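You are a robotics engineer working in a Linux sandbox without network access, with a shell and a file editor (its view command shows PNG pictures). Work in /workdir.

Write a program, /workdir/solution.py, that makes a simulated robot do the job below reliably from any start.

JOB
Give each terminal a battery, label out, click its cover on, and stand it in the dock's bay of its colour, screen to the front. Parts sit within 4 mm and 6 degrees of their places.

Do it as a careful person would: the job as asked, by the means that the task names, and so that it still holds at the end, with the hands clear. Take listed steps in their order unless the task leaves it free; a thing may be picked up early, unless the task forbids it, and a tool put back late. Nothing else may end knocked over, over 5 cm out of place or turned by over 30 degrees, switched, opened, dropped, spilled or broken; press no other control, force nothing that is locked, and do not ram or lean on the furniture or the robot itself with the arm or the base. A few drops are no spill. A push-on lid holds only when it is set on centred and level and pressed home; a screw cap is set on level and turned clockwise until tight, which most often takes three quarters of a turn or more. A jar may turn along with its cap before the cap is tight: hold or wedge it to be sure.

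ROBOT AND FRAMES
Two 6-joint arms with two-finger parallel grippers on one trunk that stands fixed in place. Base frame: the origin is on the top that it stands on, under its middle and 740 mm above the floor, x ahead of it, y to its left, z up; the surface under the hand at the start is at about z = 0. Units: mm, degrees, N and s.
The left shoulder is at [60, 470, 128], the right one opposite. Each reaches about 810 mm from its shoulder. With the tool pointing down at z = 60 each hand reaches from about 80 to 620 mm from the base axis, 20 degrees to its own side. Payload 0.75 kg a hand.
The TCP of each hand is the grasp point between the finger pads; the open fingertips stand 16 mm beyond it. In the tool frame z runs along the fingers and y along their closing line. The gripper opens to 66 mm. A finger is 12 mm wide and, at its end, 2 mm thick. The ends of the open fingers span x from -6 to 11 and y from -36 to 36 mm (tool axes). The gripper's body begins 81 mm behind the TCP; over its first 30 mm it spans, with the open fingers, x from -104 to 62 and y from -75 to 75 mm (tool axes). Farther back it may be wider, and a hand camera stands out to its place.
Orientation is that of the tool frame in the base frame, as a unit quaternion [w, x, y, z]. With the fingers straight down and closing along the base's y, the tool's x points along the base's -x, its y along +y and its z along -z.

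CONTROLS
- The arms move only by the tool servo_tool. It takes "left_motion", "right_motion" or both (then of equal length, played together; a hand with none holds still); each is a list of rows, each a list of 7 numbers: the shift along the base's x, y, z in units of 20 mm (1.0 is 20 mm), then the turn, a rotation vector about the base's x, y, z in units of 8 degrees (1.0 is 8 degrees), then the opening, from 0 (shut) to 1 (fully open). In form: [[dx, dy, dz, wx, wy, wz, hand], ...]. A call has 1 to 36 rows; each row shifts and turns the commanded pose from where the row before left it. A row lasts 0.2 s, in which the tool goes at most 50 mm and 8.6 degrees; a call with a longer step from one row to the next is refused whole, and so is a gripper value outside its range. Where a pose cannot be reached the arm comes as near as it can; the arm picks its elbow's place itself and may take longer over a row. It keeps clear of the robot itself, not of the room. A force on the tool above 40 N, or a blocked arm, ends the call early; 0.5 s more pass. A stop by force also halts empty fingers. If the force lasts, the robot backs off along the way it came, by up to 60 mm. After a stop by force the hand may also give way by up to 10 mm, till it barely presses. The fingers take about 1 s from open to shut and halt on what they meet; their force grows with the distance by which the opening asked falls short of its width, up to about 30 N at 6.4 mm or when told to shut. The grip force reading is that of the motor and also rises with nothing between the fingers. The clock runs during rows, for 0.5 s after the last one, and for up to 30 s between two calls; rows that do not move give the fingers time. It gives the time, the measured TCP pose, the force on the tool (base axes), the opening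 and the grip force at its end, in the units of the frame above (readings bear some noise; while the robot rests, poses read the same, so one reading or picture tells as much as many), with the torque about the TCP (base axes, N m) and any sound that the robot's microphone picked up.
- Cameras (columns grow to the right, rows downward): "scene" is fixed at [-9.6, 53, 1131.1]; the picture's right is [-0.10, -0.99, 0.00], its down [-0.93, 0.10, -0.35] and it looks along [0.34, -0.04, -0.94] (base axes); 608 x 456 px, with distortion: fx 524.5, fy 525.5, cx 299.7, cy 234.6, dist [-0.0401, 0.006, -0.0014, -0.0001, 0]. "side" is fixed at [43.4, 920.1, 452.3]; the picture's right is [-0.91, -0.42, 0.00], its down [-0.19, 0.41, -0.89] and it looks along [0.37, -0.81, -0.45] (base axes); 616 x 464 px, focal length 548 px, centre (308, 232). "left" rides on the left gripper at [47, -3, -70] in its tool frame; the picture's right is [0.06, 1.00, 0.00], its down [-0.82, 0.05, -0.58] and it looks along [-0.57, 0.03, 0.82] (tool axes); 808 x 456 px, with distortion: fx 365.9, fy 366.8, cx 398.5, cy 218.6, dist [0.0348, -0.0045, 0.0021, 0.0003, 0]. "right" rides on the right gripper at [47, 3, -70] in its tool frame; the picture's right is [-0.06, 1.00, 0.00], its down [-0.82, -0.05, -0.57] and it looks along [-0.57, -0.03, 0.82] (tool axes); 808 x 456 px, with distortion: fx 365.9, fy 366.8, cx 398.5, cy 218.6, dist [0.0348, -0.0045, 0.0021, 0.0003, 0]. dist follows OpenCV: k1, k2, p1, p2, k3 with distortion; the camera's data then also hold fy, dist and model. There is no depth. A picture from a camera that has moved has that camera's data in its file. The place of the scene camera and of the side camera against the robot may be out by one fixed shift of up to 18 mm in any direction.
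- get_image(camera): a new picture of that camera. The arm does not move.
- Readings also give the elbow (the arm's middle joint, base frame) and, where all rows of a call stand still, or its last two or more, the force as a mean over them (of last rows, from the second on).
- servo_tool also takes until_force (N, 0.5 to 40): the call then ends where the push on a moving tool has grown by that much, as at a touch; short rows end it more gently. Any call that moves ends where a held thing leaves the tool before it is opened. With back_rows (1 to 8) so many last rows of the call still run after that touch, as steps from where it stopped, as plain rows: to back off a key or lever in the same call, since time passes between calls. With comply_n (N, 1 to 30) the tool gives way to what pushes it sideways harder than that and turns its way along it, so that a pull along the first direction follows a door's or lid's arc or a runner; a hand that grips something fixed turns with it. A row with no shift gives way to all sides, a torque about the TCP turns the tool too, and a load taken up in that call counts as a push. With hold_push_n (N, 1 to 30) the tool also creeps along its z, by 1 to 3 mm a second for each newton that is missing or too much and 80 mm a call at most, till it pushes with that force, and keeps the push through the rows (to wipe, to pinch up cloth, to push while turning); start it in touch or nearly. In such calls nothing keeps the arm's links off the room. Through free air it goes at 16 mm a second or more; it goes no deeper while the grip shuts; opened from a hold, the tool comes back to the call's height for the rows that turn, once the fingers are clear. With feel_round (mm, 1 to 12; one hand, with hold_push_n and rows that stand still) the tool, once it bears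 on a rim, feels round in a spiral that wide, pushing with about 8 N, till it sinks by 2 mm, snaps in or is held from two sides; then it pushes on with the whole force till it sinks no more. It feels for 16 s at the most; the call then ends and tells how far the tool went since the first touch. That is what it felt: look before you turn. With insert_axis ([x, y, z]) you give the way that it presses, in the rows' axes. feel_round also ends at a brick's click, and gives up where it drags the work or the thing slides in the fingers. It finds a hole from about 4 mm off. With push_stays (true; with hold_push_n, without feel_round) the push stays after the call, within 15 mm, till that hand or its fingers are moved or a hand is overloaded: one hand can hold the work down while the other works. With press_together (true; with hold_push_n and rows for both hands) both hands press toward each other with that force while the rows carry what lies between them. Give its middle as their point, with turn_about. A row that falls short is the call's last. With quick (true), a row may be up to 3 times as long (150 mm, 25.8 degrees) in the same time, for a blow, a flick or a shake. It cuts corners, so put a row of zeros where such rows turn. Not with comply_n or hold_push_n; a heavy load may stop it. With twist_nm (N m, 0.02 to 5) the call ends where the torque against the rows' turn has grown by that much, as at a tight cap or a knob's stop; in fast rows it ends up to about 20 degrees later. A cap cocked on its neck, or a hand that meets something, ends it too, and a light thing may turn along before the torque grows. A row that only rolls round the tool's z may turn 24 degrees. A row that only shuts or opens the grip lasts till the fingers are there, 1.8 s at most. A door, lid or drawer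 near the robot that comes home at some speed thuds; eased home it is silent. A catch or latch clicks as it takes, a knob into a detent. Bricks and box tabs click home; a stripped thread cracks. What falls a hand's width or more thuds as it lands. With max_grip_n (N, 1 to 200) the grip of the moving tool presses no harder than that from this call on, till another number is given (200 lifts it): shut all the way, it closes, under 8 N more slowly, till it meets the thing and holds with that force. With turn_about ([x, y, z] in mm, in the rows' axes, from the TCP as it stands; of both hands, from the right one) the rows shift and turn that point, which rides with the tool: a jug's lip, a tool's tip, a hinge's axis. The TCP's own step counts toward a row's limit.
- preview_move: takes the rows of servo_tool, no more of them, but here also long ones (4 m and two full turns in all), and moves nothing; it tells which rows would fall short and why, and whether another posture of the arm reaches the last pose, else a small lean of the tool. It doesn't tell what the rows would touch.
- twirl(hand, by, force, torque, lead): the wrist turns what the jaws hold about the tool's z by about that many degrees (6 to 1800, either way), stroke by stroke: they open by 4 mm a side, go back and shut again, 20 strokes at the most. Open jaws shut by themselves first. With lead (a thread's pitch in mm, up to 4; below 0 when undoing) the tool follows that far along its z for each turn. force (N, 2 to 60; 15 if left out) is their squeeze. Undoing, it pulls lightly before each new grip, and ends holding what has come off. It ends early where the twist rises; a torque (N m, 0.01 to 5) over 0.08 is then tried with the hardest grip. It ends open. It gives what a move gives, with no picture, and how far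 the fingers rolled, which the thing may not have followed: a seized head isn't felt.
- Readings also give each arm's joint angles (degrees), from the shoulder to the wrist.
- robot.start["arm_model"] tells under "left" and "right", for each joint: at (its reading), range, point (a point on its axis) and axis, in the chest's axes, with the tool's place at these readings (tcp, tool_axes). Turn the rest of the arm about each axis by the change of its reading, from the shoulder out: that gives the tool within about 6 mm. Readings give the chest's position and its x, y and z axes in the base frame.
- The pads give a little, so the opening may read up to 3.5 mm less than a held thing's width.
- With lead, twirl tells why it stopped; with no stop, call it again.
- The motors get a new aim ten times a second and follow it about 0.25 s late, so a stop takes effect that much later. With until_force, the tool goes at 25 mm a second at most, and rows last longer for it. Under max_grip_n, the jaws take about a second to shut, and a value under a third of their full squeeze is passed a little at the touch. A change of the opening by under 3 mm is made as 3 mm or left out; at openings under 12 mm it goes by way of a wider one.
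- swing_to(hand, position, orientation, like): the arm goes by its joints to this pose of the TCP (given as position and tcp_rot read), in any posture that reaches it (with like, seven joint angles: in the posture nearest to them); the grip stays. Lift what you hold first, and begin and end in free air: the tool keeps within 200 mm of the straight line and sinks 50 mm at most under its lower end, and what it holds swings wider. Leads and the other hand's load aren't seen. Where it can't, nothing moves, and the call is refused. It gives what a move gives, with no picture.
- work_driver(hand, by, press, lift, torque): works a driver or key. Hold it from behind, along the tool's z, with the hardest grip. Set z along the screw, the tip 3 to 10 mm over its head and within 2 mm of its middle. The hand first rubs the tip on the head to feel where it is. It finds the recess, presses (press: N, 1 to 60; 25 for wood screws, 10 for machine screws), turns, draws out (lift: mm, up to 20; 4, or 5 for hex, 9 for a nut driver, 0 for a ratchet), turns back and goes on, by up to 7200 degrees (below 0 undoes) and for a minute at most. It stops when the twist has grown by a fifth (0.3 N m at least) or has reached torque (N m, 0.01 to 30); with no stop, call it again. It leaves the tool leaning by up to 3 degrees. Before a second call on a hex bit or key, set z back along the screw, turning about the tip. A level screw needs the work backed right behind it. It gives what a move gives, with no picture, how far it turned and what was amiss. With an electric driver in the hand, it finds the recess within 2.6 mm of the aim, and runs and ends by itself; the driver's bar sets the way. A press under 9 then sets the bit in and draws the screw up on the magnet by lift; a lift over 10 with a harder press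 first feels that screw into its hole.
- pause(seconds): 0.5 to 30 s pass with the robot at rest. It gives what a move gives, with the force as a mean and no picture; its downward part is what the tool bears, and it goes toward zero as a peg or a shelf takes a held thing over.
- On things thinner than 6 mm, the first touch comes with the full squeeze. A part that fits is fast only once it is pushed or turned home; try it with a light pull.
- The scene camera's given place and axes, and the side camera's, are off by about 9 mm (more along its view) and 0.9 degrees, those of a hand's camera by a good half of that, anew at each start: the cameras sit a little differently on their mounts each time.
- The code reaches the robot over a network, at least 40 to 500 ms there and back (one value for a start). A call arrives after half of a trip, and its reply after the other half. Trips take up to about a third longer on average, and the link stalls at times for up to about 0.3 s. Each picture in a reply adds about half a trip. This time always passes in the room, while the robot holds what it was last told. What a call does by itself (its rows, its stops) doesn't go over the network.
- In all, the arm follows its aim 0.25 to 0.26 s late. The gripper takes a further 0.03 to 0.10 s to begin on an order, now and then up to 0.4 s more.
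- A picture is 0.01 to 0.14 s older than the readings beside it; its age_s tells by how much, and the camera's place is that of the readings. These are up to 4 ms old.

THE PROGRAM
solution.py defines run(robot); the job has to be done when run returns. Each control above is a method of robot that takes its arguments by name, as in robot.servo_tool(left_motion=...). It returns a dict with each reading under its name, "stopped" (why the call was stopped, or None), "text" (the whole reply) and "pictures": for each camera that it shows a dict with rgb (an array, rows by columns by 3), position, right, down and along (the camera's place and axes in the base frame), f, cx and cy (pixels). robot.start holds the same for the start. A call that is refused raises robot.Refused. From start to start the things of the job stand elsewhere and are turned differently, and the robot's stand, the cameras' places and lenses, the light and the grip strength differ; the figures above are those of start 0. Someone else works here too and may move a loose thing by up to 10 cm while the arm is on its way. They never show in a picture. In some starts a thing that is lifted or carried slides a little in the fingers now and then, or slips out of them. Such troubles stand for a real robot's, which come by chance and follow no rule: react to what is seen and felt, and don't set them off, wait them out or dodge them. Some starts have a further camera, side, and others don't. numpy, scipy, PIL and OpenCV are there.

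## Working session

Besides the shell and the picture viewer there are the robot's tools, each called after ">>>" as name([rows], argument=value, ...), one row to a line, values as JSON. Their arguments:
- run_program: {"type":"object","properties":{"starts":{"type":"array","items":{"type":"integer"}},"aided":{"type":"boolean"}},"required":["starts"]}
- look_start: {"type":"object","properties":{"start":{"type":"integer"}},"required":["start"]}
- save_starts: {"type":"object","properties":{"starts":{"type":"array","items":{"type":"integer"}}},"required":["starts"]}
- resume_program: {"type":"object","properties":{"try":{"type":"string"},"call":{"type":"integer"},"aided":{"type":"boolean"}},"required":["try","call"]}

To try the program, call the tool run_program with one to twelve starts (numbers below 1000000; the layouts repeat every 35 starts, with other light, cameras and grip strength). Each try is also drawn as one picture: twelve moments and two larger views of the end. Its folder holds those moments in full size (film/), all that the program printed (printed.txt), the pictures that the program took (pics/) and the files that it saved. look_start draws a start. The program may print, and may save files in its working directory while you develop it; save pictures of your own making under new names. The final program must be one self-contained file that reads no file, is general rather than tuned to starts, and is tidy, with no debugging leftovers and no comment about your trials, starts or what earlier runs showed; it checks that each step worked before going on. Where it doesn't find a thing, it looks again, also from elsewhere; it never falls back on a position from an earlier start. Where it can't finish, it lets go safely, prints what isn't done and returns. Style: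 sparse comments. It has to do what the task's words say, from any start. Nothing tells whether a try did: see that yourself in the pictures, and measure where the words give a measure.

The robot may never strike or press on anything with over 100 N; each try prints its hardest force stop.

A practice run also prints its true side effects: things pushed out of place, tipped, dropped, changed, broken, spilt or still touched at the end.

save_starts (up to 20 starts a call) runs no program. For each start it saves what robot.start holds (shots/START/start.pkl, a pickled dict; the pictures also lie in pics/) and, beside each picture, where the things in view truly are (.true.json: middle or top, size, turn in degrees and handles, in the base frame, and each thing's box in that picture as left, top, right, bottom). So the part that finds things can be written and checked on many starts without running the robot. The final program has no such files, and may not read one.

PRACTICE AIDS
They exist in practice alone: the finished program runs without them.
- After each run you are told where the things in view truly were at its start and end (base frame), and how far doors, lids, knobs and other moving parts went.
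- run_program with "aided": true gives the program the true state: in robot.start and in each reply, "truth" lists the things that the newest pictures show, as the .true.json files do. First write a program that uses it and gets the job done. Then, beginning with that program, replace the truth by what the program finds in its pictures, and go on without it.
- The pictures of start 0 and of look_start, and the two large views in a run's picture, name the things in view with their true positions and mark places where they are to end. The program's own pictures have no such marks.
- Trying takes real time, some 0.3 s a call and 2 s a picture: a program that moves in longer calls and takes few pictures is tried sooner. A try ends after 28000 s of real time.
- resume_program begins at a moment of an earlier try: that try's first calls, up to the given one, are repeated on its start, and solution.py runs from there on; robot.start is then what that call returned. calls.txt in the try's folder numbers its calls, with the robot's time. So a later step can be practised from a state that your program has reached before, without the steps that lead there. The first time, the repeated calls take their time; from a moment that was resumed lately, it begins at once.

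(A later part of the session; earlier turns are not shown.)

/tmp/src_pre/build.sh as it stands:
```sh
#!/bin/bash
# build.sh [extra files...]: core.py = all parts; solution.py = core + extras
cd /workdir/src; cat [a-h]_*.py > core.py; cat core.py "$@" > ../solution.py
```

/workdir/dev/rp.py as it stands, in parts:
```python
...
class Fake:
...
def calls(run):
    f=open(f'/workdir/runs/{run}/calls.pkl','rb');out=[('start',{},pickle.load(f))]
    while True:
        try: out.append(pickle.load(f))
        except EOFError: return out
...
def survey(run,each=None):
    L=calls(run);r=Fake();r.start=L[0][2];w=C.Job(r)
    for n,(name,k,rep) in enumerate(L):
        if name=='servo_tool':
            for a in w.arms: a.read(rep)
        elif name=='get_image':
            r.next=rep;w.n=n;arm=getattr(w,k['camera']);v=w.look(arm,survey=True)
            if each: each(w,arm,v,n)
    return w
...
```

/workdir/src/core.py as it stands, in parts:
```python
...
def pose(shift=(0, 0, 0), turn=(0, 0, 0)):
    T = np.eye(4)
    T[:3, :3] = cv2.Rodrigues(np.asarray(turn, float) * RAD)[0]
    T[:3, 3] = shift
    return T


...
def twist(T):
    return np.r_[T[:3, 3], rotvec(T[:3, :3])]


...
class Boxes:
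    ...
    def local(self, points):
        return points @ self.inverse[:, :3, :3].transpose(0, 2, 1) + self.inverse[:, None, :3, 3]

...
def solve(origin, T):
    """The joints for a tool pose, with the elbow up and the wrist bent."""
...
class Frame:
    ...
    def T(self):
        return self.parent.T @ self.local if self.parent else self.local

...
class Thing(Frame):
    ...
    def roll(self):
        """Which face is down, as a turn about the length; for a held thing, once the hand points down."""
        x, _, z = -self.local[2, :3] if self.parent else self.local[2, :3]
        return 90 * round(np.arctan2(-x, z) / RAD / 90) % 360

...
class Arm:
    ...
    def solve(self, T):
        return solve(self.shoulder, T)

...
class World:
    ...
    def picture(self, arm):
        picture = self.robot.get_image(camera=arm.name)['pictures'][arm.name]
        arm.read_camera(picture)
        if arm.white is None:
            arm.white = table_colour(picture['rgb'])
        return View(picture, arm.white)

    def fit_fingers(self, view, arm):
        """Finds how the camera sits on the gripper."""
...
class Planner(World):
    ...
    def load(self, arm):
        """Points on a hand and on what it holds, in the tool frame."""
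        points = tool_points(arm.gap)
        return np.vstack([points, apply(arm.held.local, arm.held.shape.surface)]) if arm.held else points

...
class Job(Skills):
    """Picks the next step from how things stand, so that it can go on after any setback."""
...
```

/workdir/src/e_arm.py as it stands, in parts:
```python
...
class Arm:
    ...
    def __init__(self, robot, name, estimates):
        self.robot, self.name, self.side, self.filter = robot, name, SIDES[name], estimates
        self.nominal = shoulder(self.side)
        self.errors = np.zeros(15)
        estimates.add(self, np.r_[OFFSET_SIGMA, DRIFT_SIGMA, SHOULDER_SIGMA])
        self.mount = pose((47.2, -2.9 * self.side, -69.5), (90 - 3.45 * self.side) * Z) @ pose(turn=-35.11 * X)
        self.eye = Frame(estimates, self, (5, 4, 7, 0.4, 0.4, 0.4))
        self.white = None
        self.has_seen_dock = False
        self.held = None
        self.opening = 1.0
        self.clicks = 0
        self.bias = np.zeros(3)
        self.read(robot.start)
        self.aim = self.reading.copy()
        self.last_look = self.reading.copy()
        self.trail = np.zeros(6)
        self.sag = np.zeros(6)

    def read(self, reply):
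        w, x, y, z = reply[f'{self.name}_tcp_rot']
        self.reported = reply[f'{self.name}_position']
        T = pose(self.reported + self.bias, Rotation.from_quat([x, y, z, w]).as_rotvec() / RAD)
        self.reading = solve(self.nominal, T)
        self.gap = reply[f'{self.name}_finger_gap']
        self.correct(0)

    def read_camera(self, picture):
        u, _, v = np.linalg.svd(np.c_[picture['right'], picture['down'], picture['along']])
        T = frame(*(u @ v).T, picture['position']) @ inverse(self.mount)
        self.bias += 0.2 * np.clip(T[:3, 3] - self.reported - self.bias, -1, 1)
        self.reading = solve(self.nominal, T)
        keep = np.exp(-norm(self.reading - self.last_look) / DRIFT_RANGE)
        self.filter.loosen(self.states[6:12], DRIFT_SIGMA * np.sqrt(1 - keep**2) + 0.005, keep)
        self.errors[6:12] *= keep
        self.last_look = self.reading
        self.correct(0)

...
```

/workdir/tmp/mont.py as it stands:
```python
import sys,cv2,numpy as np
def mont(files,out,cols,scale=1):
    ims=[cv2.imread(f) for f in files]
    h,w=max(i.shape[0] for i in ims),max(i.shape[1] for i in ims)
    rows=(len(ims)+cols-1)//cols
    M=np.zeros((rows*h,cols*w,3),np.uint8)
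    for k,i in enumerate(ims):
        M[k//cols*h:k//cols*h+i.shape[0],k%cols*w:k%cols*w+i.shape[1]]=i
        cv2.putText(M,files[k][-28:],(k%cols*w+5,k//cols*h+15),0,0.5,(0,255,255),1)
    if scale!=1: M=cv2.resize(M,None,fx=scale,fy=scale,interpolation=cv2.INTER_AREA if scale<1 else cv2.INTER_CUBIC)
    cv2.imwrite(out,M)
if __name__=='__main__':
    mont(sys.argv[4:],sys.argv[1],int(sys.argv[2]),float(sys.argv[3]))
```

```bash
cd /workdir; cat src/f_world.py; df -h /workdir | tail -1
```

```text
# ---------------------------------------------------------------- the world as seen

MODEL_ERROR = np.diag(np.square([0.2, 0.2, 0.25, 0.2, 0.2, 0.12]))
ON_TABLE = np.array([150, 150, 0.2, 0.15, 0.15, 60])
TUMBLED = np.array([25, 25, 25, 15, 15, 15])
JUST_PLACED = np.array([3, 3, 0.3, 0.2, 0.2, 3])
NUDGE = np.array([4, 4, 0, 0, 0, 3])
GOOD_FIT = 0.6
GATE = 45


class World:
    """Keeps track of the arms and the things by the hand cameras."""

    def __init__(self, robot):
        self.robot, self.filter = robot, Filter()
        self.left, self.right = self.arms = [Arm(robot, name, self.filter) for name in SIDES]
        self.dock = Thing(self.filter, 'dock', dock_shape())
        self.bays = {}
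        self.terminals = [Thing(self.filter, 'terminal', terminal_shape(colour, 0), colour) for colour in COLOURS]
        batteries = [Thing(self.filter, 'battery', BATTERY) for _ in COLOURS]
        covers = [Thing(self.filter, 'cover', COVER) for _ in COLOURS]
        self.things = [self.dock] + self.terminals + batteries + covers

    def other(self, arm):
        return self.right if arm is self.left else self.left

    def in_bay(self, terminal, height=0):
        return self.dock.T @ frame(Y, Z, X, (-10.5, self.bays[terminal.colour], BAY_FLOOR + 68 + height))

    def boxes(self, arm, without=()):
        """All that stands in the way of an arm or of its camera."""
        boxes = self.other(arm).boxes() + FIXTURES
        if self.dock.known:
            boxes.append((self.dock.T @ BACKDROP[0], *BACKDROP[1:]))
        return boxes + [box for t in self.things if t.known and t not in without for box in t.boxes()]

    def occluders(self, arm, thing):
        """What hides a thing. A cover is also lost against what is dark, which is therefore drawn to the camera."""
        to_camera = inverse(arm.camera)
        boxes = [(to_camera @ T, low, high) for T, low, high in self.boxes(arm, [thing])]
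        if thing.kind == 'cover':
            dark = [t for t in self.things if t.known and t is not thing and t.kind in ('dock', 'cover')]
            boxes += [(np.diag([0.1, 0.1, 0.1, 1]) @ to_camera @ T, low, high)
                      for body in dark + [self.other(arm)] for T, low, high in body.boxes()]
        return Boxes(boxes)

    def picture(self, arm):
        picture = self.robot.get_image(camera=arm.name)['pictures'][arm.name]
        arm.read_camera(picture)
        if arm.white is None:
            arm.white = table_colour(picture['rgb'])
        return View(picture, arm.white)

    def fit_fingers(self, view, arm):
        """Finds how the camera sits on the gripper."""
        shape, expected = finger_shape(arm.gap), inverse(arm.camera) @ arm.T
        _, points, out = shape.seen_from(inverse(expected)[:3, 3])
        shifts = box_points((-17, -14, -25), (17, 14, 25), 2.3)
        dark = np.clip(feature_map(view.rgb, 'dark'), 0, 1)
        inside, outside = (view.sample(dark, view.project(apply(expected, shifts[:, None] + points + k * out)))
                           for k in (-1.2, 1.2))
        H = np.zeros((6, len(self.filter.P)))
        H[:, arm.eye.states] = -adjoint(arm.eye.local)
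        prior = self.filter.spread(H) + MODEL_ERROR
        start = expected @ pose(shifts[(inside - outside).mean(1).argmax()])
        fit = view.fit(shape, expected, prior, start=start, reach=8)
        if fit and fit.quality > 0.7 and fit.shift @ np.linalg.solve(prior, fit.shift) < GATE:
            self.filter.update(H, prior, fit)

    def look(self, arm, survey=False):
        """Takes a picture and brings all that it shows up to date."""
        view = self.picture(arm)
        if survey and arm.gap > 60:
            self.fit_fingers(view, arm)
        view.mask_fingers(inverse(arm.camera) @ arm.T, arm.gap)
        for thing in self.things:
            thing.seen = None
            if thing.parent:
                thing.seen = self.track_held(view, arm, thing)
            elif thing.known:
                thing.seen = self.track_loose(view, arm, thing)
            if thing.seen is False and not thing.parent:
                thing.seen = self.search(view, arm, thing, thing.surroundings(190))
            elif survey and not thing.known and (arm.has_seen_dock or thing.kind in ('dock', 'terminal')):
                thing.seen = (thing.astray and self.search_tumbled(view, arm, thing)
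                              or self.search(view, arm, thing, TABLE) or None)
            arm.has_seen_dock |= bool(self.dock.seen)
        return view

    def track(self, view, arm, thing, start=None):
        """True if the thing shows where expected, False if it does not, None if it is out of sight."""
        ray = arm.camera[:3, 3] - thing.T[:3, 3]
        if start is None and norm(ray) > 620:
            return None
        H = adjoint(inverse(thing.T)) @ (thing.jacobian() - arm.eye.jacobian())
        prior = self.filter.spread(H) + MODEL_ERROR
        if start is None and not thing.parent and np.sqrt(prior[0, 0] + prior[1, 1]) > 15:
            return None if thing.kind in ('battery', 'cover') else False
        fit = view.fit(thing.shape, inverse(arm.camera) @ thing.T, prior, self.occluders(arm, thing),
                       start, None if start is None else 4)
        if fit is None:
            return None
        if fit.quality < GOOD_FIT or fit.shift @ np.linalg.solve(prior, fit.shift) > GATE:
            return False if thing.parent or norm(ray) < 450 and angle(ray, Z) < 58 else None
        self.filter.update(H, prior, fit)
        return True

    def track_loose(self, view, arm, thing):
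        """Follows a thing that may have been nudged."""
        seen = self.track(view, arm, thing)
        if seen is False and thing is not self.dock:
            before = self.filter.P.copy()
            thing.doubt(NUDGE)
            if self.track(view, arm, thing):
                return True
            self.filter.P = before
        return seen

    def track_held(self, view, arm, thing):
        """Follows a thing that may have slid between the pads."""
        along_pads = thing.local[1, :3]**2
        slide = np.r_[1 - along_pads, 1.5 * along_pads] + 0.1
        for sigma in (0.4, 2.5, 7):
            thing.doubt(sigma * slide)
            seen = self.track(view, arm, thing)
            if seen is not False:
                return seen
        self.filter.loosen(thing.states, 2.5 * slide, keep=0)
        return False

    def try_pose(self, view, arm, thing, T, sigma):
        """How well the thing fits near the pose T, and its fitted pose."""
        H = adjoint(inverse(T)) @ arm.eye.jacobian()
        prior = self.filter.spread(H) + np.diag(sigma**2) + MODEL_ERROR
        expected = inverse(arm.camera) @ T
        reach = int(np.clip(7 * view.focal[0] / norm(expected[:3, 3]), 7, 28))
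        fit = view.fit(thing.shape, expected, prior, self.occluders(arm, thing), reach=reach)
        if not fit or fit.visible < (0.9 if thing.kind == 'battery' else 0.6):
            return 0, T
        if fit.shift[2:5] @ np.linalg.solve(prior[2:5, 2:5], fit.shift[2:5]) > 20:
            return 0, T
        return fit.quality, T @ pose(fit.shift[:3], fit.shift[3:])

    def best_pose(self, view, arm, thing, rivals, sigma):
        """Which of some poses fits clearly best, as (quality, fitted pose, pose); None if none does."""
        fits = [(*self.try_pose(view, arm, thing, T, sigma), T) for T in rivals]
        quality, fitted, _ = best = max(fits, key=lambda fit: fit[0])
        if any(q > quality - 0.12 and norm(twist(inverse(fitted) @ T)[3:]) > 30 for q, T, _ in fits):
            return None
        ray = unit((fitted - arm.camera)[:3, 3])
        alike = [t for t in self.things if t.known and t is not thing and t.shape is thing.shape]
        distinct = all(norm(np.cross((t.T - fitted)[:3, 3], ray)) > 16 for t in alike)
        return best if distinct and quality > 0.72 else None

    def adopt(self, view, arm, thing, fitted, T, sigma):
        M = inverse(arm.camera) @ fitted
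        if thing is self.dock and not self.read_bays(view, M):
            return False
        if not (thing.known and self.track(view, arm, thing, M)):
            thing.assume(T, sigma)
            thing.known = bool(self.track(view, arm, thing, M))
        return thing.known

    def search(self, view, arm, thing, area):
        """Looks for a thing that lies flat anywhere in an area of the table."""
        blob, taken = thing.shape.blob, Boxes(self.boxes(arm, [thing]))
        marks = [(x, y, blob.high / 2) for x, y, _, _ in blob.rects]
        found = [best for rivals in view.detect(blob, arm.camera, area, self.occluders(arm, thing))
                 if taken.distance(apply(rivals[0], marks)).min() > 4
                 and (best := self.best_pose(view, arm, thing, rivals, ON_TABLE))]
        return bool(found) and self.adopt(view, arm, thing, *max(found, key=lambda best: best[0])[1:], ON_TABLE)

    def search_tumbled(self, view, arm, thing):
        """Looks for a thing that may lean or lie on others; a terminal may be on any face, or in its bay."""
        shape, occluders = thing.shape, self.occluders(arm, thing)
        wells = [t for t in self.terminals if t.stage == 0 and thing.kind == 'battery']
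        if thing.kind == 'terminal':
            area, rolls = TABLE, (0, 90, 180, 270)
            groups = [[self.in_bay(thing)]] if thing.stage == 2 else []
        else:
            area, rolls = thing.surroundings(160), (0,)
            groups = [[t.T @ BATTERY_SEAT] for t in wells]
            groups += [[thing.settled() @ pose((x, y, 18))] for x, y in product((-14, 0, 14), repeat=2)]
        for height in (0, 25, 55):
            for ways in view.detect(shape.blob, raised(arm.camera, -height), area, occluders, hollow=len(rolls) > 1):
                groups.append([raised(T, height) @ shape.lying(roll) for T in ways for roll in rolls])
        if thing.kind == 'battery':
            groups += [[T @ shape.lying(180)] for T, in view.detect(CONTACTS, arm.camera, area, occluders)]
        solid = Boxes(self.boxes(arm, [thing, self.dock] + wells))
        supports = Boxes([box for t in self.things if t is not thing for box in t.boxes()] + FIXTURES)
        unseen = 18 * any(not t.known for t in self.things if t is not thing)
        fits = filter(None, (self.best_pose(view, arm, thing, rivals, TUMBLED) for rivals in groups))
        for _, T, _ in sorted(fits, key=lambda best: -best[0]):
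            points = apply(T, shape.surface)
            lowest = points[:, 2].min()
            rests = lowest > -9 and min(lowest - unseen, supports.distance(points).min()) < 7
            if rests and solid.distance(points).mean() > 3:
                return self.adopt(view, arm, thing, T, T, TUMBLED)
        return False

    def shows_inside(self, view, arm, cover):
        """Whether a cover is seen from its hollow side, which is darker along the walls."""
        points = box_points((-18, -20, 6), (18, 20, 6), 4).reshape(11, -1, 3)
        shade = np.median(view.sample(view.rgb, view.project(apply(inverse(arm.camera) @ cover.T, points))), (1, 2))
        return shade[0] + shade[-1] < 1.72 * shade[5]

    def read_bays(self, view, M):
        bays = {}
        for y in BAYS:
            pixels = view.project(apply(M, box_points((-36, y - 20, BAY_FLOOR), (-26, y + 20, BAY_FLOOR), 5)))[None]
            rgb = view.sample(view.rgb, pixels)
            share, colour = max((feature_map(rgb, colour).mean(), colour) for colour in COLOURS)
            if share > 0.3:
                bays[colour] = y
        if len(bays) == len(BAYS):
            self.bays = bays
        return len(bays) >= 3 and bays.items() <= self.bays.items()


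/dev/vda        252G   26G   56G  32% /
```

>>> save_starts(starts=[1020,1021,1022,1023,1024,1025,1026,1027,1028,1029,1030,1031,1032,1033,1034,1035,1036,1037,1038,1039])

```text
shots/1020: start.pkl, pics/000_scene.true.json, pics/000_right.true.json, pics/000_left.true.json, pics/000_side.true.json
shots/1021: start.pkl, pics/000_scene.true.json, pics/000_right.true.json, pics/000_left.true.json, pics/000_side.true.json
shots/1022: start.pkl, pics/000_scene.true.json, pics/000_right.true.json, pics/000_left.true.json, pics/000_side.true.json
shots/1023: start.pkl, pics/000_scene.true.json, pics/000_right.true.json, pics/000_left.true.json, pics/000_side.true.json
shots/1024: start.pkl, pics/000_scene.true.json, pics/000_right.true.json, pics/000_left.true.json, pics/000_side.true.json
shots/1025: start.pkl, pics/000_scene.true.json, pics/000_right.true.json, pics/000_left.true.json, pics/000_side.true.json
shots/1026: start.pkl, pics/000_scene.true.json, pics/000_right.true.json, pics/000_left.true.json, pics/000_side.true.json
shots/1027: start.pkl, pics/000_scene.true.json, pics/000_right.true.json, pics/000_left.true.json, pics/000_side.true.json
shots/1028: start.pkl, pics/000_scene.true.json, pics/000_right.true.json, pics/000_left.true.json, pics/000_side.true.json
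shots/1029: start.pkl, pics/000_scene.true.json, pics/000_right.true.json, pics/000_left.true.json, pics/000_side.true.json
shots/1030: start.pkl, pics/000_scene.true.json, pics/000_right.true.json, pics/000_left.true.json, pics/000_side.true.json
shots/1031: start.pkl, pics/000_scene.true.json, pics/000_right.true.json, pics/000_left.true.json, pics/000_side.true.json
shots/1032: start.pkl, pics/000_scene.true.json, pics/000_right.true.json, pics/000_left.true.json, pics/000_side.true.json
shots/1033: start.pkl, pics/000_scene.true.json, pics/000_right.true.json, pics/000_left.true.json, pics/000_side.true.json
shots/1034: start.pkl, pics/000_scene.true.json, pics/000_right.true.json, pics/000_left.true.json, pics/000_side.true.json
shots/1035: start.pkl, pics/000_scene.true.json, pics/000_right.true.json, pics/000_left.true.json, pics/000_side.true.json
shots/1036: start.pkl, pics/000_scene.true.json, pics/000_right.true.json, pics/000_left.true.json, pics/000_side.true.json
shots/1037: start.pkl, pics/000_scene.true.json, pics/000_right.true.json, pics/000_left.true.json, pics/000_side.true.json
shots/1038: start.pkl, pics/000_scene.true.json, pics/000_right.true.json, pics/000_left.true.json, pics/000_side.true.json
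shots/1039: start.pkl, pics/000_scene.true.json, pics/000_right.true.json, pics/000_left.true.json, pics/000_side.true.json
```

>>> save_starts(starts=[1040,1041,1042,1043,1044,1045,1046,1047,1048,1049,1050,1051,1052,1053,1054,1055,1056,1057,1058,1059])

```text
shots/1040: start.pkl, pics/000_scene.true.json, pics/000_right.true.json, pics/000_left.true.json, pics/000_side.true.json
shots/1041: start.pkl, pics/000_scene.true.json, pics/000_right.true.json, pics/000_left.true.json, pics/000_side.true.json
shots/1042: start.pkl, pics/000_scene.true.json, pics/000_right.true.json, pics/000_left.true.json, pics/000_side.true.json
shots/1043: start.pkl, pics/000_scene.true.json, pics/000_right.true.json, pics/000_left.true.json, pics/000_side.true.json
shots/1044: start.pkl, pics/000_scene.true.json, pics/000_right.true.json, pics/000_left.true.json, pics/000_side.true.json
shots/1045: start.pkl, pics/000_scene.true.json, pics/000_right.true.json, pics/000_left.true.json, pics/000_side.true.json
shots/1046: start.pkl, pics/000_scene.true.json, pics/000_right.true.json, pics/000_left.true.json, pics/000_side.true.json
shots/1047: start.pkl, pics/000_scene.true.json, pics/000_right.true.json, pics/000_left.true.json, pics/000_side.true.json
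shots/1048: start.pkl, pics/000_scene.true.json, pics/000_right.true.json, pics/000_left.true.json, pics/000_side.true.json
shots/1049: start.pkl, pics/000_scene.true.json, pics/000_right.true.json, pics/000_left.true.json, pics/000_side.true.json
shots/1050: start.pkl, pics/000_scene.true.json, pics/000_right.true.json, pics/000_left.true.json, pics/000_side.true.json
shots/1051: start.pkl, pics/000_scene.true.json, pics/000_right.true.json, pics/000_left.true.json, pics/000_side.true.json
shots/1052: start.pkl, pics/000_scene.true.json, pics/000_right.true.json, pics/000_left.true.json, pics/000_side.true.json
shots/1053: start.pkl, pics/000_scene.true.json, pics/000_right.true.json, pics/000_left.true.json, pics/000_side.true.json
shots/1054: start.pkl, pics/000_scene.true.json, pics/000_right.true.json, pics/000_left.true.json, pics/000_side.true.json
shots/1055: start.pkl, pics/000_scene.true.json, pics/000_right.true.json, pics/000_left.true.json, pics/000_side.true.json
shots/1056: start.pkl, pics/000_scene.true.json, pics/000_right.true.json, pics/000_left.true.json, pics/000_side.true.json
shots/1057: start.pkl, pics/000_scene.true.json, pics/000_right.true.json, pics/000_left.true.json, pics/000_side.true.json
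shots/1058: start.pkl, pics/000_scene.true.json, pics/000_right.true.json, pics/000_left.true.json, pics/000_side.true.json
shots/1059: start.pkl, pics/000_scene.true.json, pics/000_right.true.json, pics/000_left.true.json, pics/000_side.true.json
```

>>> save_starts(starts=[1060,1061,1062,1063,1064,1065,1066,1067,1068,1069,1070,1071,1072,1073,1074,1075,1076,1077,1078,1079])

```text
shots/1060: start.pkl, pics/000_scene.true.json, pics/000_right.true.json, pics/000_left.true.json, pics/000_side.true.json
shots/1061: start.pkl, pics/000_scene.true.json, pics/000_right.true.json, pics/000_left.true.json, pics/000_side.true.json
shots/1062: start.pkl, pics/000_scene.true.json, pics/000_right.true.json, pics/000_left.true.json, pics/000_side.true.json
shots/1063: start.pkl, pics/000_scene.true.json, pics/000_right.true.json, pics/000_left.true.json, pics/000_side.true.json
shots/1064: start.pkl, pics/000_scene.true.json, pics/000_right.true.json, pics/000_left.true.json, pics/000_side.true.json
shots/1065: start.pkl, pics/000_scene.true.json, pics/000_right.true.json, pics/000_left.true.json, pics/000_side.true.json
shots/1066: start.pkl, pics/000_scene.true.json, pics/000_right.true.json, pics/000_left.true.json, pics/000_side.true.json
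shots/1067: start.pkl, pics/000_scene.true.json, pics/000_right.true.json, pics/000_left.true.json, pics/000_side.true.json
shots/1068: start.pkl, pics/000_scene.true.json, pics/000_right.true.json, pics/000_left.true.json, pics/000_side.true.json
shots/1069: start.pkl, pics/000_scene.true.json, pics/000_right.true.json, pics/000_left.true.json, pics/000_side.true.json
shots/1070: start.pkl, pics/000_scene.true.json, pics/000_right.true.json, pics/000_left.true.json, pics/000_side.true.json
shots/1071: start.pkl, pics/000_scene.true.json, pics/000_right.true.json, pics/000_left.true.json, pics/000_side.true.json
shots/1072: start.pkl, pics/000_scene.true.json, pics/000_right.true.json, pics/000_left.true.json, pics/000_side.true.json
shots/1073: start.pkl, pics/000_scene.true.json, pics/000_right.true.json, pics/000_left.true.json, pics/000_side.true.json
shots/1074: start.pkl, pics/000_scene.true.json, pics/000_right.true.json, pics/000_left.true.json, pics/000_side.true.json
shots/1075: start.pkl, pics/000_scene.true.json, pics/000_right.true.json, pics/000_left.true.json, pics/000_side.true.json
shots/1076: start.pkl, pics/000_scene.true.json, pics/000_right.true.json, pics/000_left.true.json, pics/000_side.true.json
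shots/1077: start.pkl, pics/000_scene.true.json, pics/000_right.true.json, pics/000_left.true.json, pics/000_side.true.json
shots/1078: start.pkl, pics/000_scene.true.json, pics/000_right.true.json, pics/000_left.true.json, pics/000_side.true.json
shots/1079: start.pkl, pics/000_scene.true.json, pics/000_right.true.json, pics/000_left.true.json, pics/000_side.true.json
```

>>> save_starts(starts=[1080,1081,1082,1083,1084,1085,1086,1087,1088,1089,1090,1091,1092,1093,1094,1095,1096,1097,1098,1099])

```text
shots/1080: start.pkl, pics/000_scene.true.json, pics/000_right.true.json, pics/000_left.true.json, pics/000_side.true.json
shots/1081: start.pkl, pics/000_scene.true.json, pics/000_right.true.json, pics/000_left.true.json, pics/000_side.true.json
shots/1082: start.pkl, pics/000_scene.true.json, pics/000_right.true.json, pics/000_left.true.json, pics/000_side.true.json
shots/1083: start.pkl, pics/000_scene.true.json, pics/000_right.true.json, pics/000_left.true.json, pics/000_side.true.json
shots/1084: start.pkl, pics/000_scene.true.json, pics/000_right.true.json, pics/000_left.true.json, pics/000_side.true.json
shots/1085: start.pkl, pics/000_scene.true.json, pics/000_right.true.json, pics/000_left.true.json, pics/000_side.true.json
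shots/1086: start.pkl, pics/000_scene.true.json, pics/000_right.true.json, pics/000_left.true.json, pics/000_side.true.json
shots/1087: start.pkl, pics/000_scene.true.json, pics/000_right.true.json, pics/000_left.true.json, pics/000_side.true.json
shots/1088: start.pkl, pics/000_scene.true.json, pics/000_right.true.json, pics/000_left.true.json, pics/000_side.true.json
shots/1089: start.pkl, pics/000_scene.true.json, pics/000_right.true.json, pics/000_left.true.json, pics/000_side.true.json
shots/1090: start.pkl, pics/000_scene.true.json, pics/000_right.true.json, pics/000_left.true.json, pics/000_side.true.json
shots/1091: start.pkl, pics/000_scene.true.json, pics/000_right.true.json, pics/000_left.true.json, pics/000_side.true.json
shots/1092: start.pkl, pics/000_scene.true.json, pics/000_right.true.json, pics/000_left.true.json, pics/000_side.true.json
shots/1093: start.pkl, pics/000_scene.true.json, pics/000_right.true.json, pics/000_left.true.json, pics/000_side.true.json
shots/1094: start.pkl, pics/000_scene.true.json, pics/000_right.true.json, pics/000_left.true.json, pics/000_side.true.json
shots/1095: start.pkl, pics/000_scene.true.json, pics/000_right.true.json, pics/000_left.true.json, pics/000_side.true.json
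shots/1096: start.pkl, pics/000_scene.true.json, pics/000_right.true.json, pics/000_left.true.json, pics/000_side.true.json
shots/1097: start.pkl, pics/000_scene.true.json, pics/000_right.true.json, pics/000_left.true.json, pics/000_side.true.json
shots/1098: start.pkl, pics/000_scene.true.json, pics/000_right.true.json, pics/000_left.true.json, pics/000_side.true.json
shots/1099: start.pkl, pics/000_scene.true.json, pics/000_right.true.json, pics/000_left.true.json, pics/000_side.true.json
```

>>> save_starts(starts=[1100,1101,1102,1103,1104,1105,1106,1107,1108,1109,1110,1111,1112,1113,1114,1115,1116,1117,1118,1119])

```text
shots/1100: start.pkl, pics/000_scene.true.json, pics/000_right.true.json, pics/000_left.true.json, pics/000_side.true.json
shots/1101: start.pkl, pics/000_scene.true.json, pics/000_right.true.json, pics/000_left.true.json, pics/000_side.true.json
shots/1102: start.pkl, pics/000_scene.true.json, pics/000_right.true.json, pics/000_left.true.json, pics/000_side.true.json
shots/1103: start.pkl, pics/000_scene.true.json, pics/000_right.true.json, pics/000_left.true.json, pics/000_side.true.json
shots/1104: start.pkl, pics/000_scene.true.json, pics/000_right.true.json, pics/000_left.true.json, pics/000_side.true.json
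shots/1105: start.pkl, pics/000_scene.true.json, pics/000_right.true.json, pics/000_left.true.json, pics/000_side.true.json
shots/1106: start.pkl, pics/000_scene.true.json, pics/000_right.true.json, pics/000_left.true.json, pics/000_side.true.json
shots/1107: start.pkl, pics/000_scene.true.json, pics/000_right.true.json, pics/000_left.true.json, pics/000_side.true.json
shots/1108: start.pkl, pics/000_scene.true.json, pics/000_right.true.json, pics/000_left.true.json, pics/000_side.true.json
shots/1109: start.pkl, pics/000_scene.true.json, pics/000_right.true.json, pics/000_left.true.json, pics/000_side.true.json
shots/1110: start.pkl, pics/000_scene.true.json, pics/000_right.true.json, pics/000_left.true.json, pics/000_side.true.json
shots/1111: start.pkl, pics/000_scene.true.json, pics/000_right.true.json, pics/000_left.true.json, pics/000_side.true.json
shots/1112: start.pkl, pics/000_scene.true.json, pics/000_right.true.json, pics/000_left.true.json, pics/000_side.true.json
shots/1113: start.pkl, pics/000_scene.true.json, pics/000_right.true.json, pics/000_left.true.json, pics/000_side.true.json
shots/1114: start.pkl, pics/000_scene.true.json, pics/000_right.true.json, pics/000_left.true.json, pics/000_side.true.json
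shots/1115: start.pkl, pics/000_scene.true.json, pics/000_right.true.json, pics/000_left.true.json, pics/000_side.true.json
shots/1116: start.pkl, pics/000_scene.true.json, pics/000_right.true.json, pics/000_left.true.json, pics/000_side.true.json
shots/1117: start.pkl, pics/000_scene.true.json, pics/000_right.true.json, pics/000_left.true.json, pics/000_side.true.json
shots/1118: start.pkl, pics/000_scene.true.json, pics/000_right.true.json, pics/000_left.true.json, pics/000_side.true.json
shots/1119: start.pkl, pics/000_scene.true.json, pics/000_right.true.json, pics/000_left.true.json, pics/000_side.true.json
```

>>> save_starts(starts=[1120,1121,1122,1123,1124,1125,1126,1127,1128,1129,1130,1131,1132,1133,1134,1135,1136,1137,1138,133])

```text
shots/1120: start.pkl, pics/000_scene.true.json, pics/000_right.true.json, pics/000_left.true.json, pics/000_side.true.json
shots/1121: start.pkl, pics/000_scene.true.json, pics/000_right.true.json, pics/000_left.true.json, pics/000_side.true.json
shots/1122: start.pkl, pics/000_scene.true.json, pics/000_right.true.json, pics/000_left.true.json, pics/000_side.true.json
shots/1123: start.pkl, pics/000_scene.true.json, pics/000_right.true.json, pics/000_left.true.json, pics/000_side.true.json
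shots/1124: start.pkl, pics/000_scene.true.json, pics/000_right.true.json, pics/000_left.true.json, pics/000_side.true.json
shots/1125: start.pkl, pics/000_scene.true.json, pics/000_right.true.json, pics/000_left.true.json, pics/000_side.true.json
shots/1126: start.pkl, pics/000_scene.true.json, pics/000_right.true.json, pics/000_left.true.json, pics/000_side.true.json
shots/1127: start.pkl, pics/000_scene.true.json, pics/000_right.true.json, pics/000_left.true.json, pics/000_side.true.json
shots/1128: start.pkl, pics/000_scene.true.json, pics/000_right.true.json, pics/000_left.true.json, pics/000_side.true.json
shots/1129: start.pkl, pics/000_scene.true.json, pics/000_right.true.json, pics/000_left.true.json, pics/000_side.true.json
shots/1130: start.pkl, pics/000_scene.true.json, pics/000_right.true.json, pics/000_left.true.json, pics/000_side.true.json
shots/1131: start.pkl, pics/000_scene.true.json, pics/000_right.true.json, pics/000_left.true.json, pics/000_side.true.json
shots/1132: start.pkl, pics/000_scene.true.json, pics/000_right.true.json, pics/000_left.true.json, pics/000_side.true.json
shots/1133: start.pkl, pics/000_scene.true.json, pics/000_right.true.json, pics/000_left.true.json, pics/000_side.true.json
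shots/1134: start.pkl, pics/000_scene.true.json, pics/000_right.true.json, pics/000_left.true.json, pics/000_side.true.json
shots/1135: start.pkl, pics/000_scene.true.json, pics/000_right.true.json, pics/000_left.true.json, pics/000_side.true.json
shots/1136: start.pkl, pics/000_scene.true.json, pics/000_right.true.json, pics/000_left.true.json, pics/000_side.true.json
shots/1137: start.pkl, pics/000_scene.true.json, pics/000_right.true.json, pics/000_left.true.json, pics/000_side.true.json
shots/1138: start.pkl, pics/000_scene.true.json, pics/000_right.true.json, pics/000_left.true.json, pics/000_side.true.json
shots/133: start.pkl, pics/000_scene.true.json, pics/000_right.true.json, pics/000_left.true.json, pics/000_side.true.json
```

```bash
cd /workdir; cat > tmp/mnt3.py <<'E'
from rp import *
import glob
from scipy.spatial.transform import Rotation as Ro
rows=[]
for f in sorted(glob.glob('/workdir/shots/*/start.pkl'),key=lambda s:int(s.split('/')[-2])):
    st=pickle.load(open(f,'rb'));k=int(f.split('/')[-2])
    r=Fake();r.start=st;w=C.Job(r)
    for arm in w.arms:
        n=arm.name;p=st['pictures'][n];q=st[n+'_tcp_rot'];R=Ro.from_quat(np.roll(q,-1)).as_matrix()
        M=C.pose((47.2,-2.9*arm.side,-69.5),(90-3.45*arm.side)*C.Z)@C.pose(turn=-35.11*C.X)
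        d=np.array(p['position'])-st[n+'_position']-R@M[:3,3]
        s=d[2]/p['along'][2];rest=d-s*np.array(p['along'])
        arm.mount=M@C.pose(s*C.Z)
        r.next=st;v=w.picture(arm);before=arm.eye.local.copy();w.fit_fingers(v,arm)
        e=C.twist(arm.eye.local);cam=(arm.eye.local@arm.mount)[:3,3]
        ok=not np.allclose(before,arm.eye.local)
        rows.append((k,n[0],s,rest,e,cam,ok,p['f'],p['rgb'].shape))
S=np.array([r[2] for r in rows]);print(len(S),np.percentile(S,[0,5,50,90,95,99,100]))
print('rest',np.abs([r[3] for r in rows]).max(0))
for r in rows:
    if abs(r[2])>0.8 or not r[6]: print(r[:2],'%.1f'%r[2],*r[3:])
E_=np.array([r[4] for r in rows if r[6]]);print(E_.mean(0),E_.std(0),E_.min(0),E_.max(0))
print(set(r[8] for r in rows),min(r[7] for r in rows),max(r[7] for r in rows))
E
./py tmp/mnt3.py
```

```text
350 [-0.7 -0.4 -0.   0.2  0.4  2.4 11.1]
rest [4.3 1.3 0. ]
(4, 'r') -0.1 [0.8 0.6 0. ] [0. 0. 0. 0. 0. 0.] [ 47.3   2.9 -69.6] False 365.9 (456, 808, 3)
(12, 'l') -0.1 [-0.  -0.7  0. ] [0. 0. 0. 0. 0. 0.] [ 47.3  -2.9 -69.6] False 365.9 (456, 808, 3)
(28, 'l') -0.2 [0.6 0.  0. ] [0. 0. 0. 0. 0. 0.] [ 47.3  -2.9 -69.7] False 365.9 (456, 808, 3)
(30, 'r') -0.2 [ 0.2 -0.6  0. ] [0. 0. 0. 0. 0. 0.] [ 47.3   2.9 -69.7] False 365.9 (456, 808, 3)
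(32, 'l') 0.0 [-1. -0.  0.] [0. 0. 0. 0. 0. 0.] [ 47.2  -2.9 -69.5] False 365.9 (456, 808, 3)
(133, 'l') 11.1 [ 0.4 -0.4  0. ] [ 17.1  -1.4 -17.   -0.3   0.5  -0.1] [ 57.4  -4.3 -77.7] True 365.9 (456, 808, 3)
(1001, 'l') -0.2 [0.6 0.7 0. ] [0. 0. 0. 0. 0. 0.] [ 47.3  -2.9 -69.7] False 365.9 (456, 808, 3)
(1005, 'l') -0.2 [-0.1  1.1  0. ] [0. 0. 0. 0. 0. 0.] [ 47.3  -2.9 -69.7] False 365.9 (456, 808, 3)
(1017, 'l') 2.1 [-0.7  0.1  0. ] [11.7  2.8 -9.7 -0.3  0.4 -0.1] [ 57.3  -0.5 -77.8] True 365.9 (456, 808, 3)
(1029, 'r') 2.5 [-0.6  0.4  0. ] [  8.6  -0.7 -12.9   0.1  -0.    0.3] [ 54.3   2.5 -80.3] True 365.9 (456, 808, 3)
(1032, 'r') -0.2 [ 0.8 -0.1  0. ] [0. 0. 0. 0. 0. 0.] [ 47.3   2.9 -69.7] False 365.9 (456, 808, 3)
(1036, 'r') 1.2 [-1.1 -0.3  0. ] [-7.8 -9.3  0.3  0.3 -0.   0.2] [ 38.8  -5.9 -68.2] True 365.9 (456, 808, 3)
(1039, 'l') 0.2 [ 0.6 -0.1  0. ] [0. 0. 0. 0. 0. 0.] [ 47.1  -2.9 -69.4] False 365.9 (456, 808, 3)
(1043, 'r') 1.8 [-4.3 -0.   0. ] [-6.2 -5.5 -2.6  0.4 -0.1 -0. ] [ 40.1  -2.3 -70.6] True 365.9 (456, 808, 3)
(1051, 'l') 1.5 [-3.   0.5  0. ] [-4.2 -7.6 -5.9  0.3  0.   0.1] [ 42.1 -10.  -74.2] True 365.9 (456, 808, 3)
(1052, 'l') 0.0 [-0.1 -0.9 -0. ] [0. 0. 0. 0. 0. 0.] [ 47.2  -2.9 -69.5] False 365.9 (456, 808, 3)
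(1052, 'r') 1.6 [-1.6 -0.   0. ] [0. 0. 0. 0. 0. 0.] [ 46.3   2.8 -68.2] False 365.9 (456, 808, 3)
(1054, 'r') -0.2 [ 0.7 -0.1  0. ] [0. 0. 0. 0. 0. 0.] [ 47.3   2.9 -69.7] False 365.9 (456, 808, 3)
(1058, 'l') 4.2 [-0.2  0.7 -0. ] [ 14.6   5.7 -11.    0.    0.4  -0.4] [ 58.9   2.6 -77.4] True 365.9 (456, 808, 3)
(1073, 'l') 3.4 [-1.   0.6  0. ] [ 12.2   0.9 -11.2   0.2   0.5  -0.2] [ 56.9  -1.9 -78.3] True 365.9 (456, 808, 3)
(1074, 'l') 1.1 [ 0.6  0.4 -0. ] [0. 0. 0. 0. 0. 0.] [ 46.6  -2.9 -68.6] False 365.9 (456, 808, 3)
(1075, 'r') -0.2 [-0.1  0.3  0. ] [0. 0. 0. 0. 0. 0.] [ 47.3   2.9 -69.7] False 365.9 (456, 808, 3)
(1087, 'r') -0.0 [ 0.7 -0.3 -0. ] [0. 0. 0. 0. 0. 0.] [ 47.2   2.9 -69.5] False 365.9 (456, 808, 3)
(1092, 'r') 2.3 [ 0.7 -0.7  0. ] [  4.6   1.8 -15.4   0.1   0.    0.6] [ 50.4   5.2 -83. ] True 365.9 (456, 808, 3)
(1102, 'r') -0.1 [ 0.5 -0.2  0. ] [0. 0. 0. 0. 0. 0.] [ 47.3   2.9 -69.6] False 365.9 (456, 808, 3)
(1119, 'r') -0.1 [-0.1  0.7  0. ] [0. 0. 0. 0. 0. 0.] [ 47.3   2.9 -69.6] False 365.9 (456, 808, 3)
(1122, 'r') -0.1 [-0.1 -0.7  0. ] [0. 0. 0. 0. 0. 0.] [ 47.3   2.9 -69.6] False 365.9 (456, 808, 3)
(1129, 'l') 1.3 [0.8 0.8 0. ] [  4.4  -1.9 -14.   -0.1   0.3  -0.4] [ 50.5  -5.1 -82.6] True 365.9 (456, 808, 3)
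(1133, 'r') 0.4 [-0.9 -0.1  0. ] [0. 0. 0. 0. 0. 0.] [ 47.    2.9 -69.2] False 365.9 (456, 808, 3)
[-0.1 -0.  -0.4 -0.   0.1  0. ] [4.4 3.3 5.4 0.2 0.2 0.3] [-12.2  -9.3 -17.   -0.6  -0.6  -0.8] [17.1  8.  18.2  0.6  0.7  0.7]
{(456, 808, 3)} 365.9 365.9
```

```bash
cd /workdir; cat > tmp/mnt4.py <<'E'
from rp import *
np.set_printoptions(precision=2)
for run in sys.argv[1:]:
    L=calls(run)
    for n,side in (('left',1),('right',-1)):
        M=C.pose((47.2,-2.9*side,-69.5),(90-3.45*side)*C.Z)@C.pose(turn=-35.11*C.X)
        N=np.c_[np.diag(np.repeat([1e-3,2e-2],3)),np.zeros(6)];res=[];old=[];b=np.zeros(3);hist=[]
        for name,k,r in L:
            if name=='start' or name=='servo_tool' and n+'_motion' in k: rep=np.array(r[n+'_position'])
            if n in (r.get('pictures') or {}):
                p=r['pictures'][n];u,_,v=np.linalg.svd(np.c_[p['right'],p['down'],p['along']]);R=u@v@M[:3,:3].T
                A=np.c_[R,np.eye(3)];d=p['position']-rep-R@M[:3,3]
                if hist: res.append(d-A@hist[-1]);old.append(d-b)
                b=b+0.2*np.clip(d-b,-1,1)
                N+=A.T@np.c_[A,d];hist.append(np.linalg.solve(N[:,:6],N[:,6]))
        res=np.array(res);old=np.array(old)
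        print(run,n,len(res),'new',res.std(0),np.abs(res).max(0),'old',old.std(0),'| d',hist[1][:3],hist[4][:3],hist[-1])
E
./py tmp/mnt4.py 033_start133 033_start126 033_start128 033_start130 031_start123 027_start85 027_start36
```

```text
033_start133 left 130 new [0.21 0.15 0.21] [0.92 0.51 1.05] old [5.72 1.71 2.81] | d [-6.04  0.95  8.62] [-6.33  0.66  8.95] [-6.28  0.47  8.59  0.67 -0.47 -0.61]
033_start133 right 92 new [0.24 0.25 0.33] [1.15 1.23 1.58] old [0.24 0.26 0.34] | d [ 0.15 -0.78 -0.21] [ 0.04 -0.14 -0.28] [ 0.05 -0.04 -0.51  0.51  0.57 -0.52]
033_start126 left 77 new [0.23 0.22 0.28] [0.61 0.72 1.23] old [0.28 0.22 0.3 ] | d [ 0.05 -0.29 -0.14] [-0.04 -0.07 -0.25] [ 0.09 -0.   -0.54  0.67  0.03 -0.46]
033_start126 right 106 new [0.23 0.23 0.31] [0.95 0.69 1.  ] old [0.27 0.26 0.33] | d [ 0.52 -0.17 -0.38] [ 0.24 -0.25 -0.89] [ 0.08 -0.11 -0.46  0.1   0.63 -0.35]
033_start128 left 79 new [0.18 0.21 0.25] [0.56 0.77 0.91] old [0.2  0.24 0.28] | d [0.34 0.01 0.12] [ 0.07 -0.08 -0.8 ] [ 0.    0.02 -0.47  0.01  0.75 -0.39]
033_start128 right 169 new [0.18 0.19 0.21] [0.88 0.78 1.42] old [0.22 0.19 0.23] | d [ 0.22 -0.56 -0.26] [ 0.2  -0.16 -0.62] [ 0.08 -0.08 -0.48 -0.62  0.1  -0.4 ]
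033_start130 left 78 new [0.2  0.19 0.2 ] [0.75 0.51 0.95] old [0.25 0.21 0.22] | d [ 0.06  0.35 -0.28] [ 0.05  0.13 -0.5 ] [ 0.07  0.09 -0.5   0.5  -0.59 -0.49]
033_start130 right 131 new [0.18 0.19 0.24] [0.54 0.63 1.47] old [0.22 0.2  0.26] | d [-0.37 -0.15 -0.31] [-0.18  0.03 -0.3 ] [ 0.09 -0.06 -0.47  0.62  0.44 -0.46]
031_start123 left 76 new [0.19 0.24 0.28] [0.65 0.94 1.4 ] old [0.4  0.27 0.34] | d [-0.64 -0.06  1.14] [-0.51 -0.05  0.35] [-0.67  0.1   0.56  0.36  0.38 -0.43]
031_start123 right 144 new [0.18 0.17 0.22] [0.52 0.48 1.01] old [0.2  0.19 0.23] | d [ 0.09 -0.15 -0.07] [ 0.11  0.   -0.37] [ 0.05 -0.06 -0.42 -0.41  0.55 -0.37]
027_start85 left 79 new [0.19 0.18 0.24] [0.75 0.6  1.07] old [0.58 0.44 0.4 ] | d [ 0.81 -0.24  0.59] [ 1.07 -0.06  0.57] [ 1.01 -0.01  0.16 -0.18  0.69 -0.42]
027_start85 right 157 new [0.17 0.18 0.17] [0.58 0.65 0.7 ] old [0.21 0.19 0.18] | d [ 0.19 -0.03 -0.01] [ 0.31  0.26 -0.82] [ 0.09 -0.03 -0.46 -0.6  -0.08 -0.33]
027_start36 left 96 new [0.18 0.19 0.2 ] [0.84 0.76 0.69] old [0.2  0.25 0.24] | d [ 0.32 -0.15  0.44] [-0.28  0.14 -0.17] [-0.37  0.07  0.09  0.11 -0.79 -0.51]
027_start36 right 102 new [0.19 0.23 0.27] [0.55 0.61 1.47] old [0.25 0.21 0.28] | d [ 0.23 -0.33 -0.26] [ 0.28  0.02 -1.02] [ 0.08 -0.09 -0.58  0.61 -0.09 -0.5 ]
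```

```bash
cd /workdir; cat dev/ed.py; ./py - <<'E'
p='/workdir/src/e_arm.py';s=open(p).read()
def sub(a,b):
    global s
    assert s.count(a)==1,a
    s=s.replace(a,b)
sub("pose((47.2, -2.9 * self.side, -69.5),","pose((47.3, -2.9 * self.side, -70),")
sub("""        self.bias = np.zeros(3)
        self.read(robot.start)
        self.aim = self.reading.copy()
        self.last_look = self.reading.copy()
""","""        self.bias = np.zeros(3)
        self.shift_sums = np.c_[np.diag(np.repeat([1e-3, 2e-2], 3)), np.zeros(6)]
        self.read(robot.start)
        self.aim = self.reading.copy()
        self.last_look = self.reading.copy()
        self.read_camera(robot.start['pictures'][name])
""")
sub("""    def read_camera(self, picture):
        u, _, v""","""    def read_camera(self, picture):
        \"\"\"The camera's pose is a finer reading of the tool's, but for fitted shifts in tool and base axes.\"\"\"
        u, _, v""")
sub("""        self.bias += 0.2 * np.clip(T[:3, 3] - self.reported - self.bias, -1, 1)
        self.reading = solve(self.nominal, T)
""","""        A = np.c_[T[:3, :3], np.eye(3)]
        self.shift_sums += A.T @ np.c_[A, T[:3, 3] - self.reported]
        shift, self.bias = np.split(np.linalg.solve(self.shift_sums[:, :6], self.shift_sums[:, 6]), 2)
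        self.reading = solve(self.nominal, T @ pose(-shift))
""")
open(p,'w').write(s)
E
src/build.sh dbg.py
grep -v "   sag" runs/033_start128/log.txt | awk '$1>=112 && $1<=160' | cut -c1-170; echo ...;  grep -v "   sag" runs/033_start128/log.txt | awk '$1>=345 && $1<=366' | cut -c1-170; echo ...; grep -v "   sag" runs/033_start130/log.txt | awk '$1>=285 && $1<=304' | cut -c1-170
```

```text
def sub(f,a,b):
    f='/workdir/src/'+f;s=open(f).read();assert s.count(a)==1,(f,a,s.count(a));open(f,'w').write(s.replace(a,b))
def between(f,a,b,new):
    """replace from marker a up to (not including) marker b"""
    f='/workdir/src/'+f;s=open(f).read();assert s.count(a)==1,(f,a,s.count(a));i=s.index(a);j=s.index(b,i+1) if b else len(s);open(f,'w').write(s[:i]+new+s[j:])
113 look r +..+..+.... 0.1s
115 look r +..++.+.... 0.2s
115   align [2.  1.5 0.3] 0.8
117 look r +..+....... 0.1s
117   align [2.5 3.2 3.8] 0.6
119 look r +..+....... 0.1s
119   align [0.2 0.6 0.2] 0.2
120 clasp green terminal 55.4
123 look r +..+....... 0.1s
123 held [ 0.2  0.1  0.6 -0.1 -0.  -0.1]
126 look r +..x....... 0.2s
126 SETBACK the green terminal is not where it was
129 put green terminal [ 230.   -10.    32.6 -127.3  127.3    0. ]
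131 look r ...x....... 0.2s
133 look r ...x....... 0.2s
137 look r ++.+....... 0.2s
137 pick green terminal right [ 231.6   -8.6   32.7  127.  -127.5   -0.1] [  0.   50.   10.5  19.6 -19.6  88.4]
139 look r ++.+....... 0.1s
141 look r ........... 0.1s
141 SETBACK the green terminal is not where it was
145 look r ++.+....... 1.6s
147 look r ++.++++.... 0.9s
147 found green terminal [ 242.1   -8.3   32.2  126.7 -127.4    2.9] 180 False
147 pick green terminal right [ 242.8   -9.2   32.6 -126.9  127.6    0. ] [  0.   50.   10.5  19.6 -19.6  88.4]
149 look r ++.+....... 0.1s
151 look r ...+....... 0.1s
151   align [-0.   1.6 -0.5] 0.3
153 look r ...+....... 0.1s
153   align [-0.   2.   2.5] 0.4
155 look r ...+....... 0.1s
155   align [-0.4  2.6  3.2] 0.6
157 look r ...+....... 0.1s
157   align [-0.7  0.8  1.2] 0.4
158 clasp green terminal 55.4
160 look r ...+....... 0.1s
160 held [ 0.3  0.1 -0.7 -0.1 -0.1 -0.1]
...
346 look r ....++... 0.1s
346   align [-0.   0.4 -0. ] 0.2
348 look r ....++... 0.1s
348   lowered [ 0.5 -0.7  9.  -0.3 -0.4  0.7] [0.2, 2.6, 2.8]
351 look r ....++... 0.2s
351 seated battery [ 0.2  0.2 -0.1  0.5  0.2  0. ]
352 pick cover right [ 517.  -383.6   -0.1    0.1    0.   110.9] [ -0.   -3.   20.  127.3 127.3   0. ]
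354 look r ......x. 0.1s
354 SETBACK the cover is not where it was
359 look r +..+.._+ 1.2s
361 look r .....+_+ 1.2s
364 look l +++++._. 1.2s
...
286 look l ....+.... 0.1s
286 held [-1.1  0.  -1.2  0.  -0.3 -0.1]
286 put blue terminal [230. -10.   0.   0.   0.  90.]
288 look l ....+.... 0.1s
290 look l ....+.... 0.1s
294 look l ....+.... 0.1s
294 pick battery right [104.2 -53.5  -0.2  -0.   -0.  154.1] [ -0.   -3.   26.  127.3 127.3   0. ]
297 look r ....++... 0.3s
297 SETBACK the battery has moved
300 pick battery right [114.2   2.4  -0.1  -0.    0.  154.9] [  -0.    -6.3   26.1 -121.  -121.   -12.7]
302 look r ....++... 0.1s
304 look r ....++... 0.1s
304   align [-3.8  2.3  0.6] 0.6
```

```bash
cd /workdir; grep -v "   sag" runs/033_start128/log.txt | awk '$1>=20 && $1<=112' | grep -v "look\|align" | cut -c1-170; cd runs/033_start128; ../../py ../../tmp/mont.py ../../tmp/v.png 3 0.55 0113.jpg 0123.jpg 0126.jpg 0131.jpg 0133.jpg 0137.jpg 0139.jpg 0141.jpg 0147.jpg
```

```text
24 pick green terminal right [387.2  -6.5  -0.2  -0.   -0.    1.8] [ -0.  -11.   20.  127.3 127.3   0. ]
36 clasp green terminal 55.4
38 held [ 1.3  0.1 -1.4  0.   0.1 -0. ]
38 put green terminal [210. -10.   0.   0.   0. 150.]
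46 pick battery right [286.8 -46.9   0.1   0.    0.  100.4] [ -0.   -3.   26.  127.3 127.3   0. ]
57 clasp battery 35.1
59 held [-0.6  0.  -1.  -0.   0.4  0. ]
66   lowered [-0.3  0.5  5.3  0.1  0.1 -0.4] [1.5, 0.4, 3.1]
69 seated battery [-0.4  0.1  0.2  0.4  0.2 -0.1]
70 pick cover right [ 330.7 -143.9    0.     0.1   -0.1  104.7] [ -0.   -3.   20.  127.3 127.3   0. ]
77 clasp cover 45.0
79 held [-1.   0.   0.2  0.1  0.2  0. ]
88   lowered [-0.   0.2  1.8 -0.  -0.  -0. ] [-0.4, -5.9, 5.0]
89 press 14 [1.2, 4.1, 18.0] [204.8 -16.9  44.3]
93 seated cover [0.1 0.2 1.  0.7 0.2 0. ]
94 pick green terminal left [210.2  -8.3   0.2   0.1   0.  149.5] [ -0.  -11.   20.  127.3 127.3   0. ]
108 clasp green terminal 55.4
110 held [-0.2 -0.1  0.5  0.   0.  -0.1]
110 handover [175.  -50.  160.   35.2 -84.9  35.2]
```

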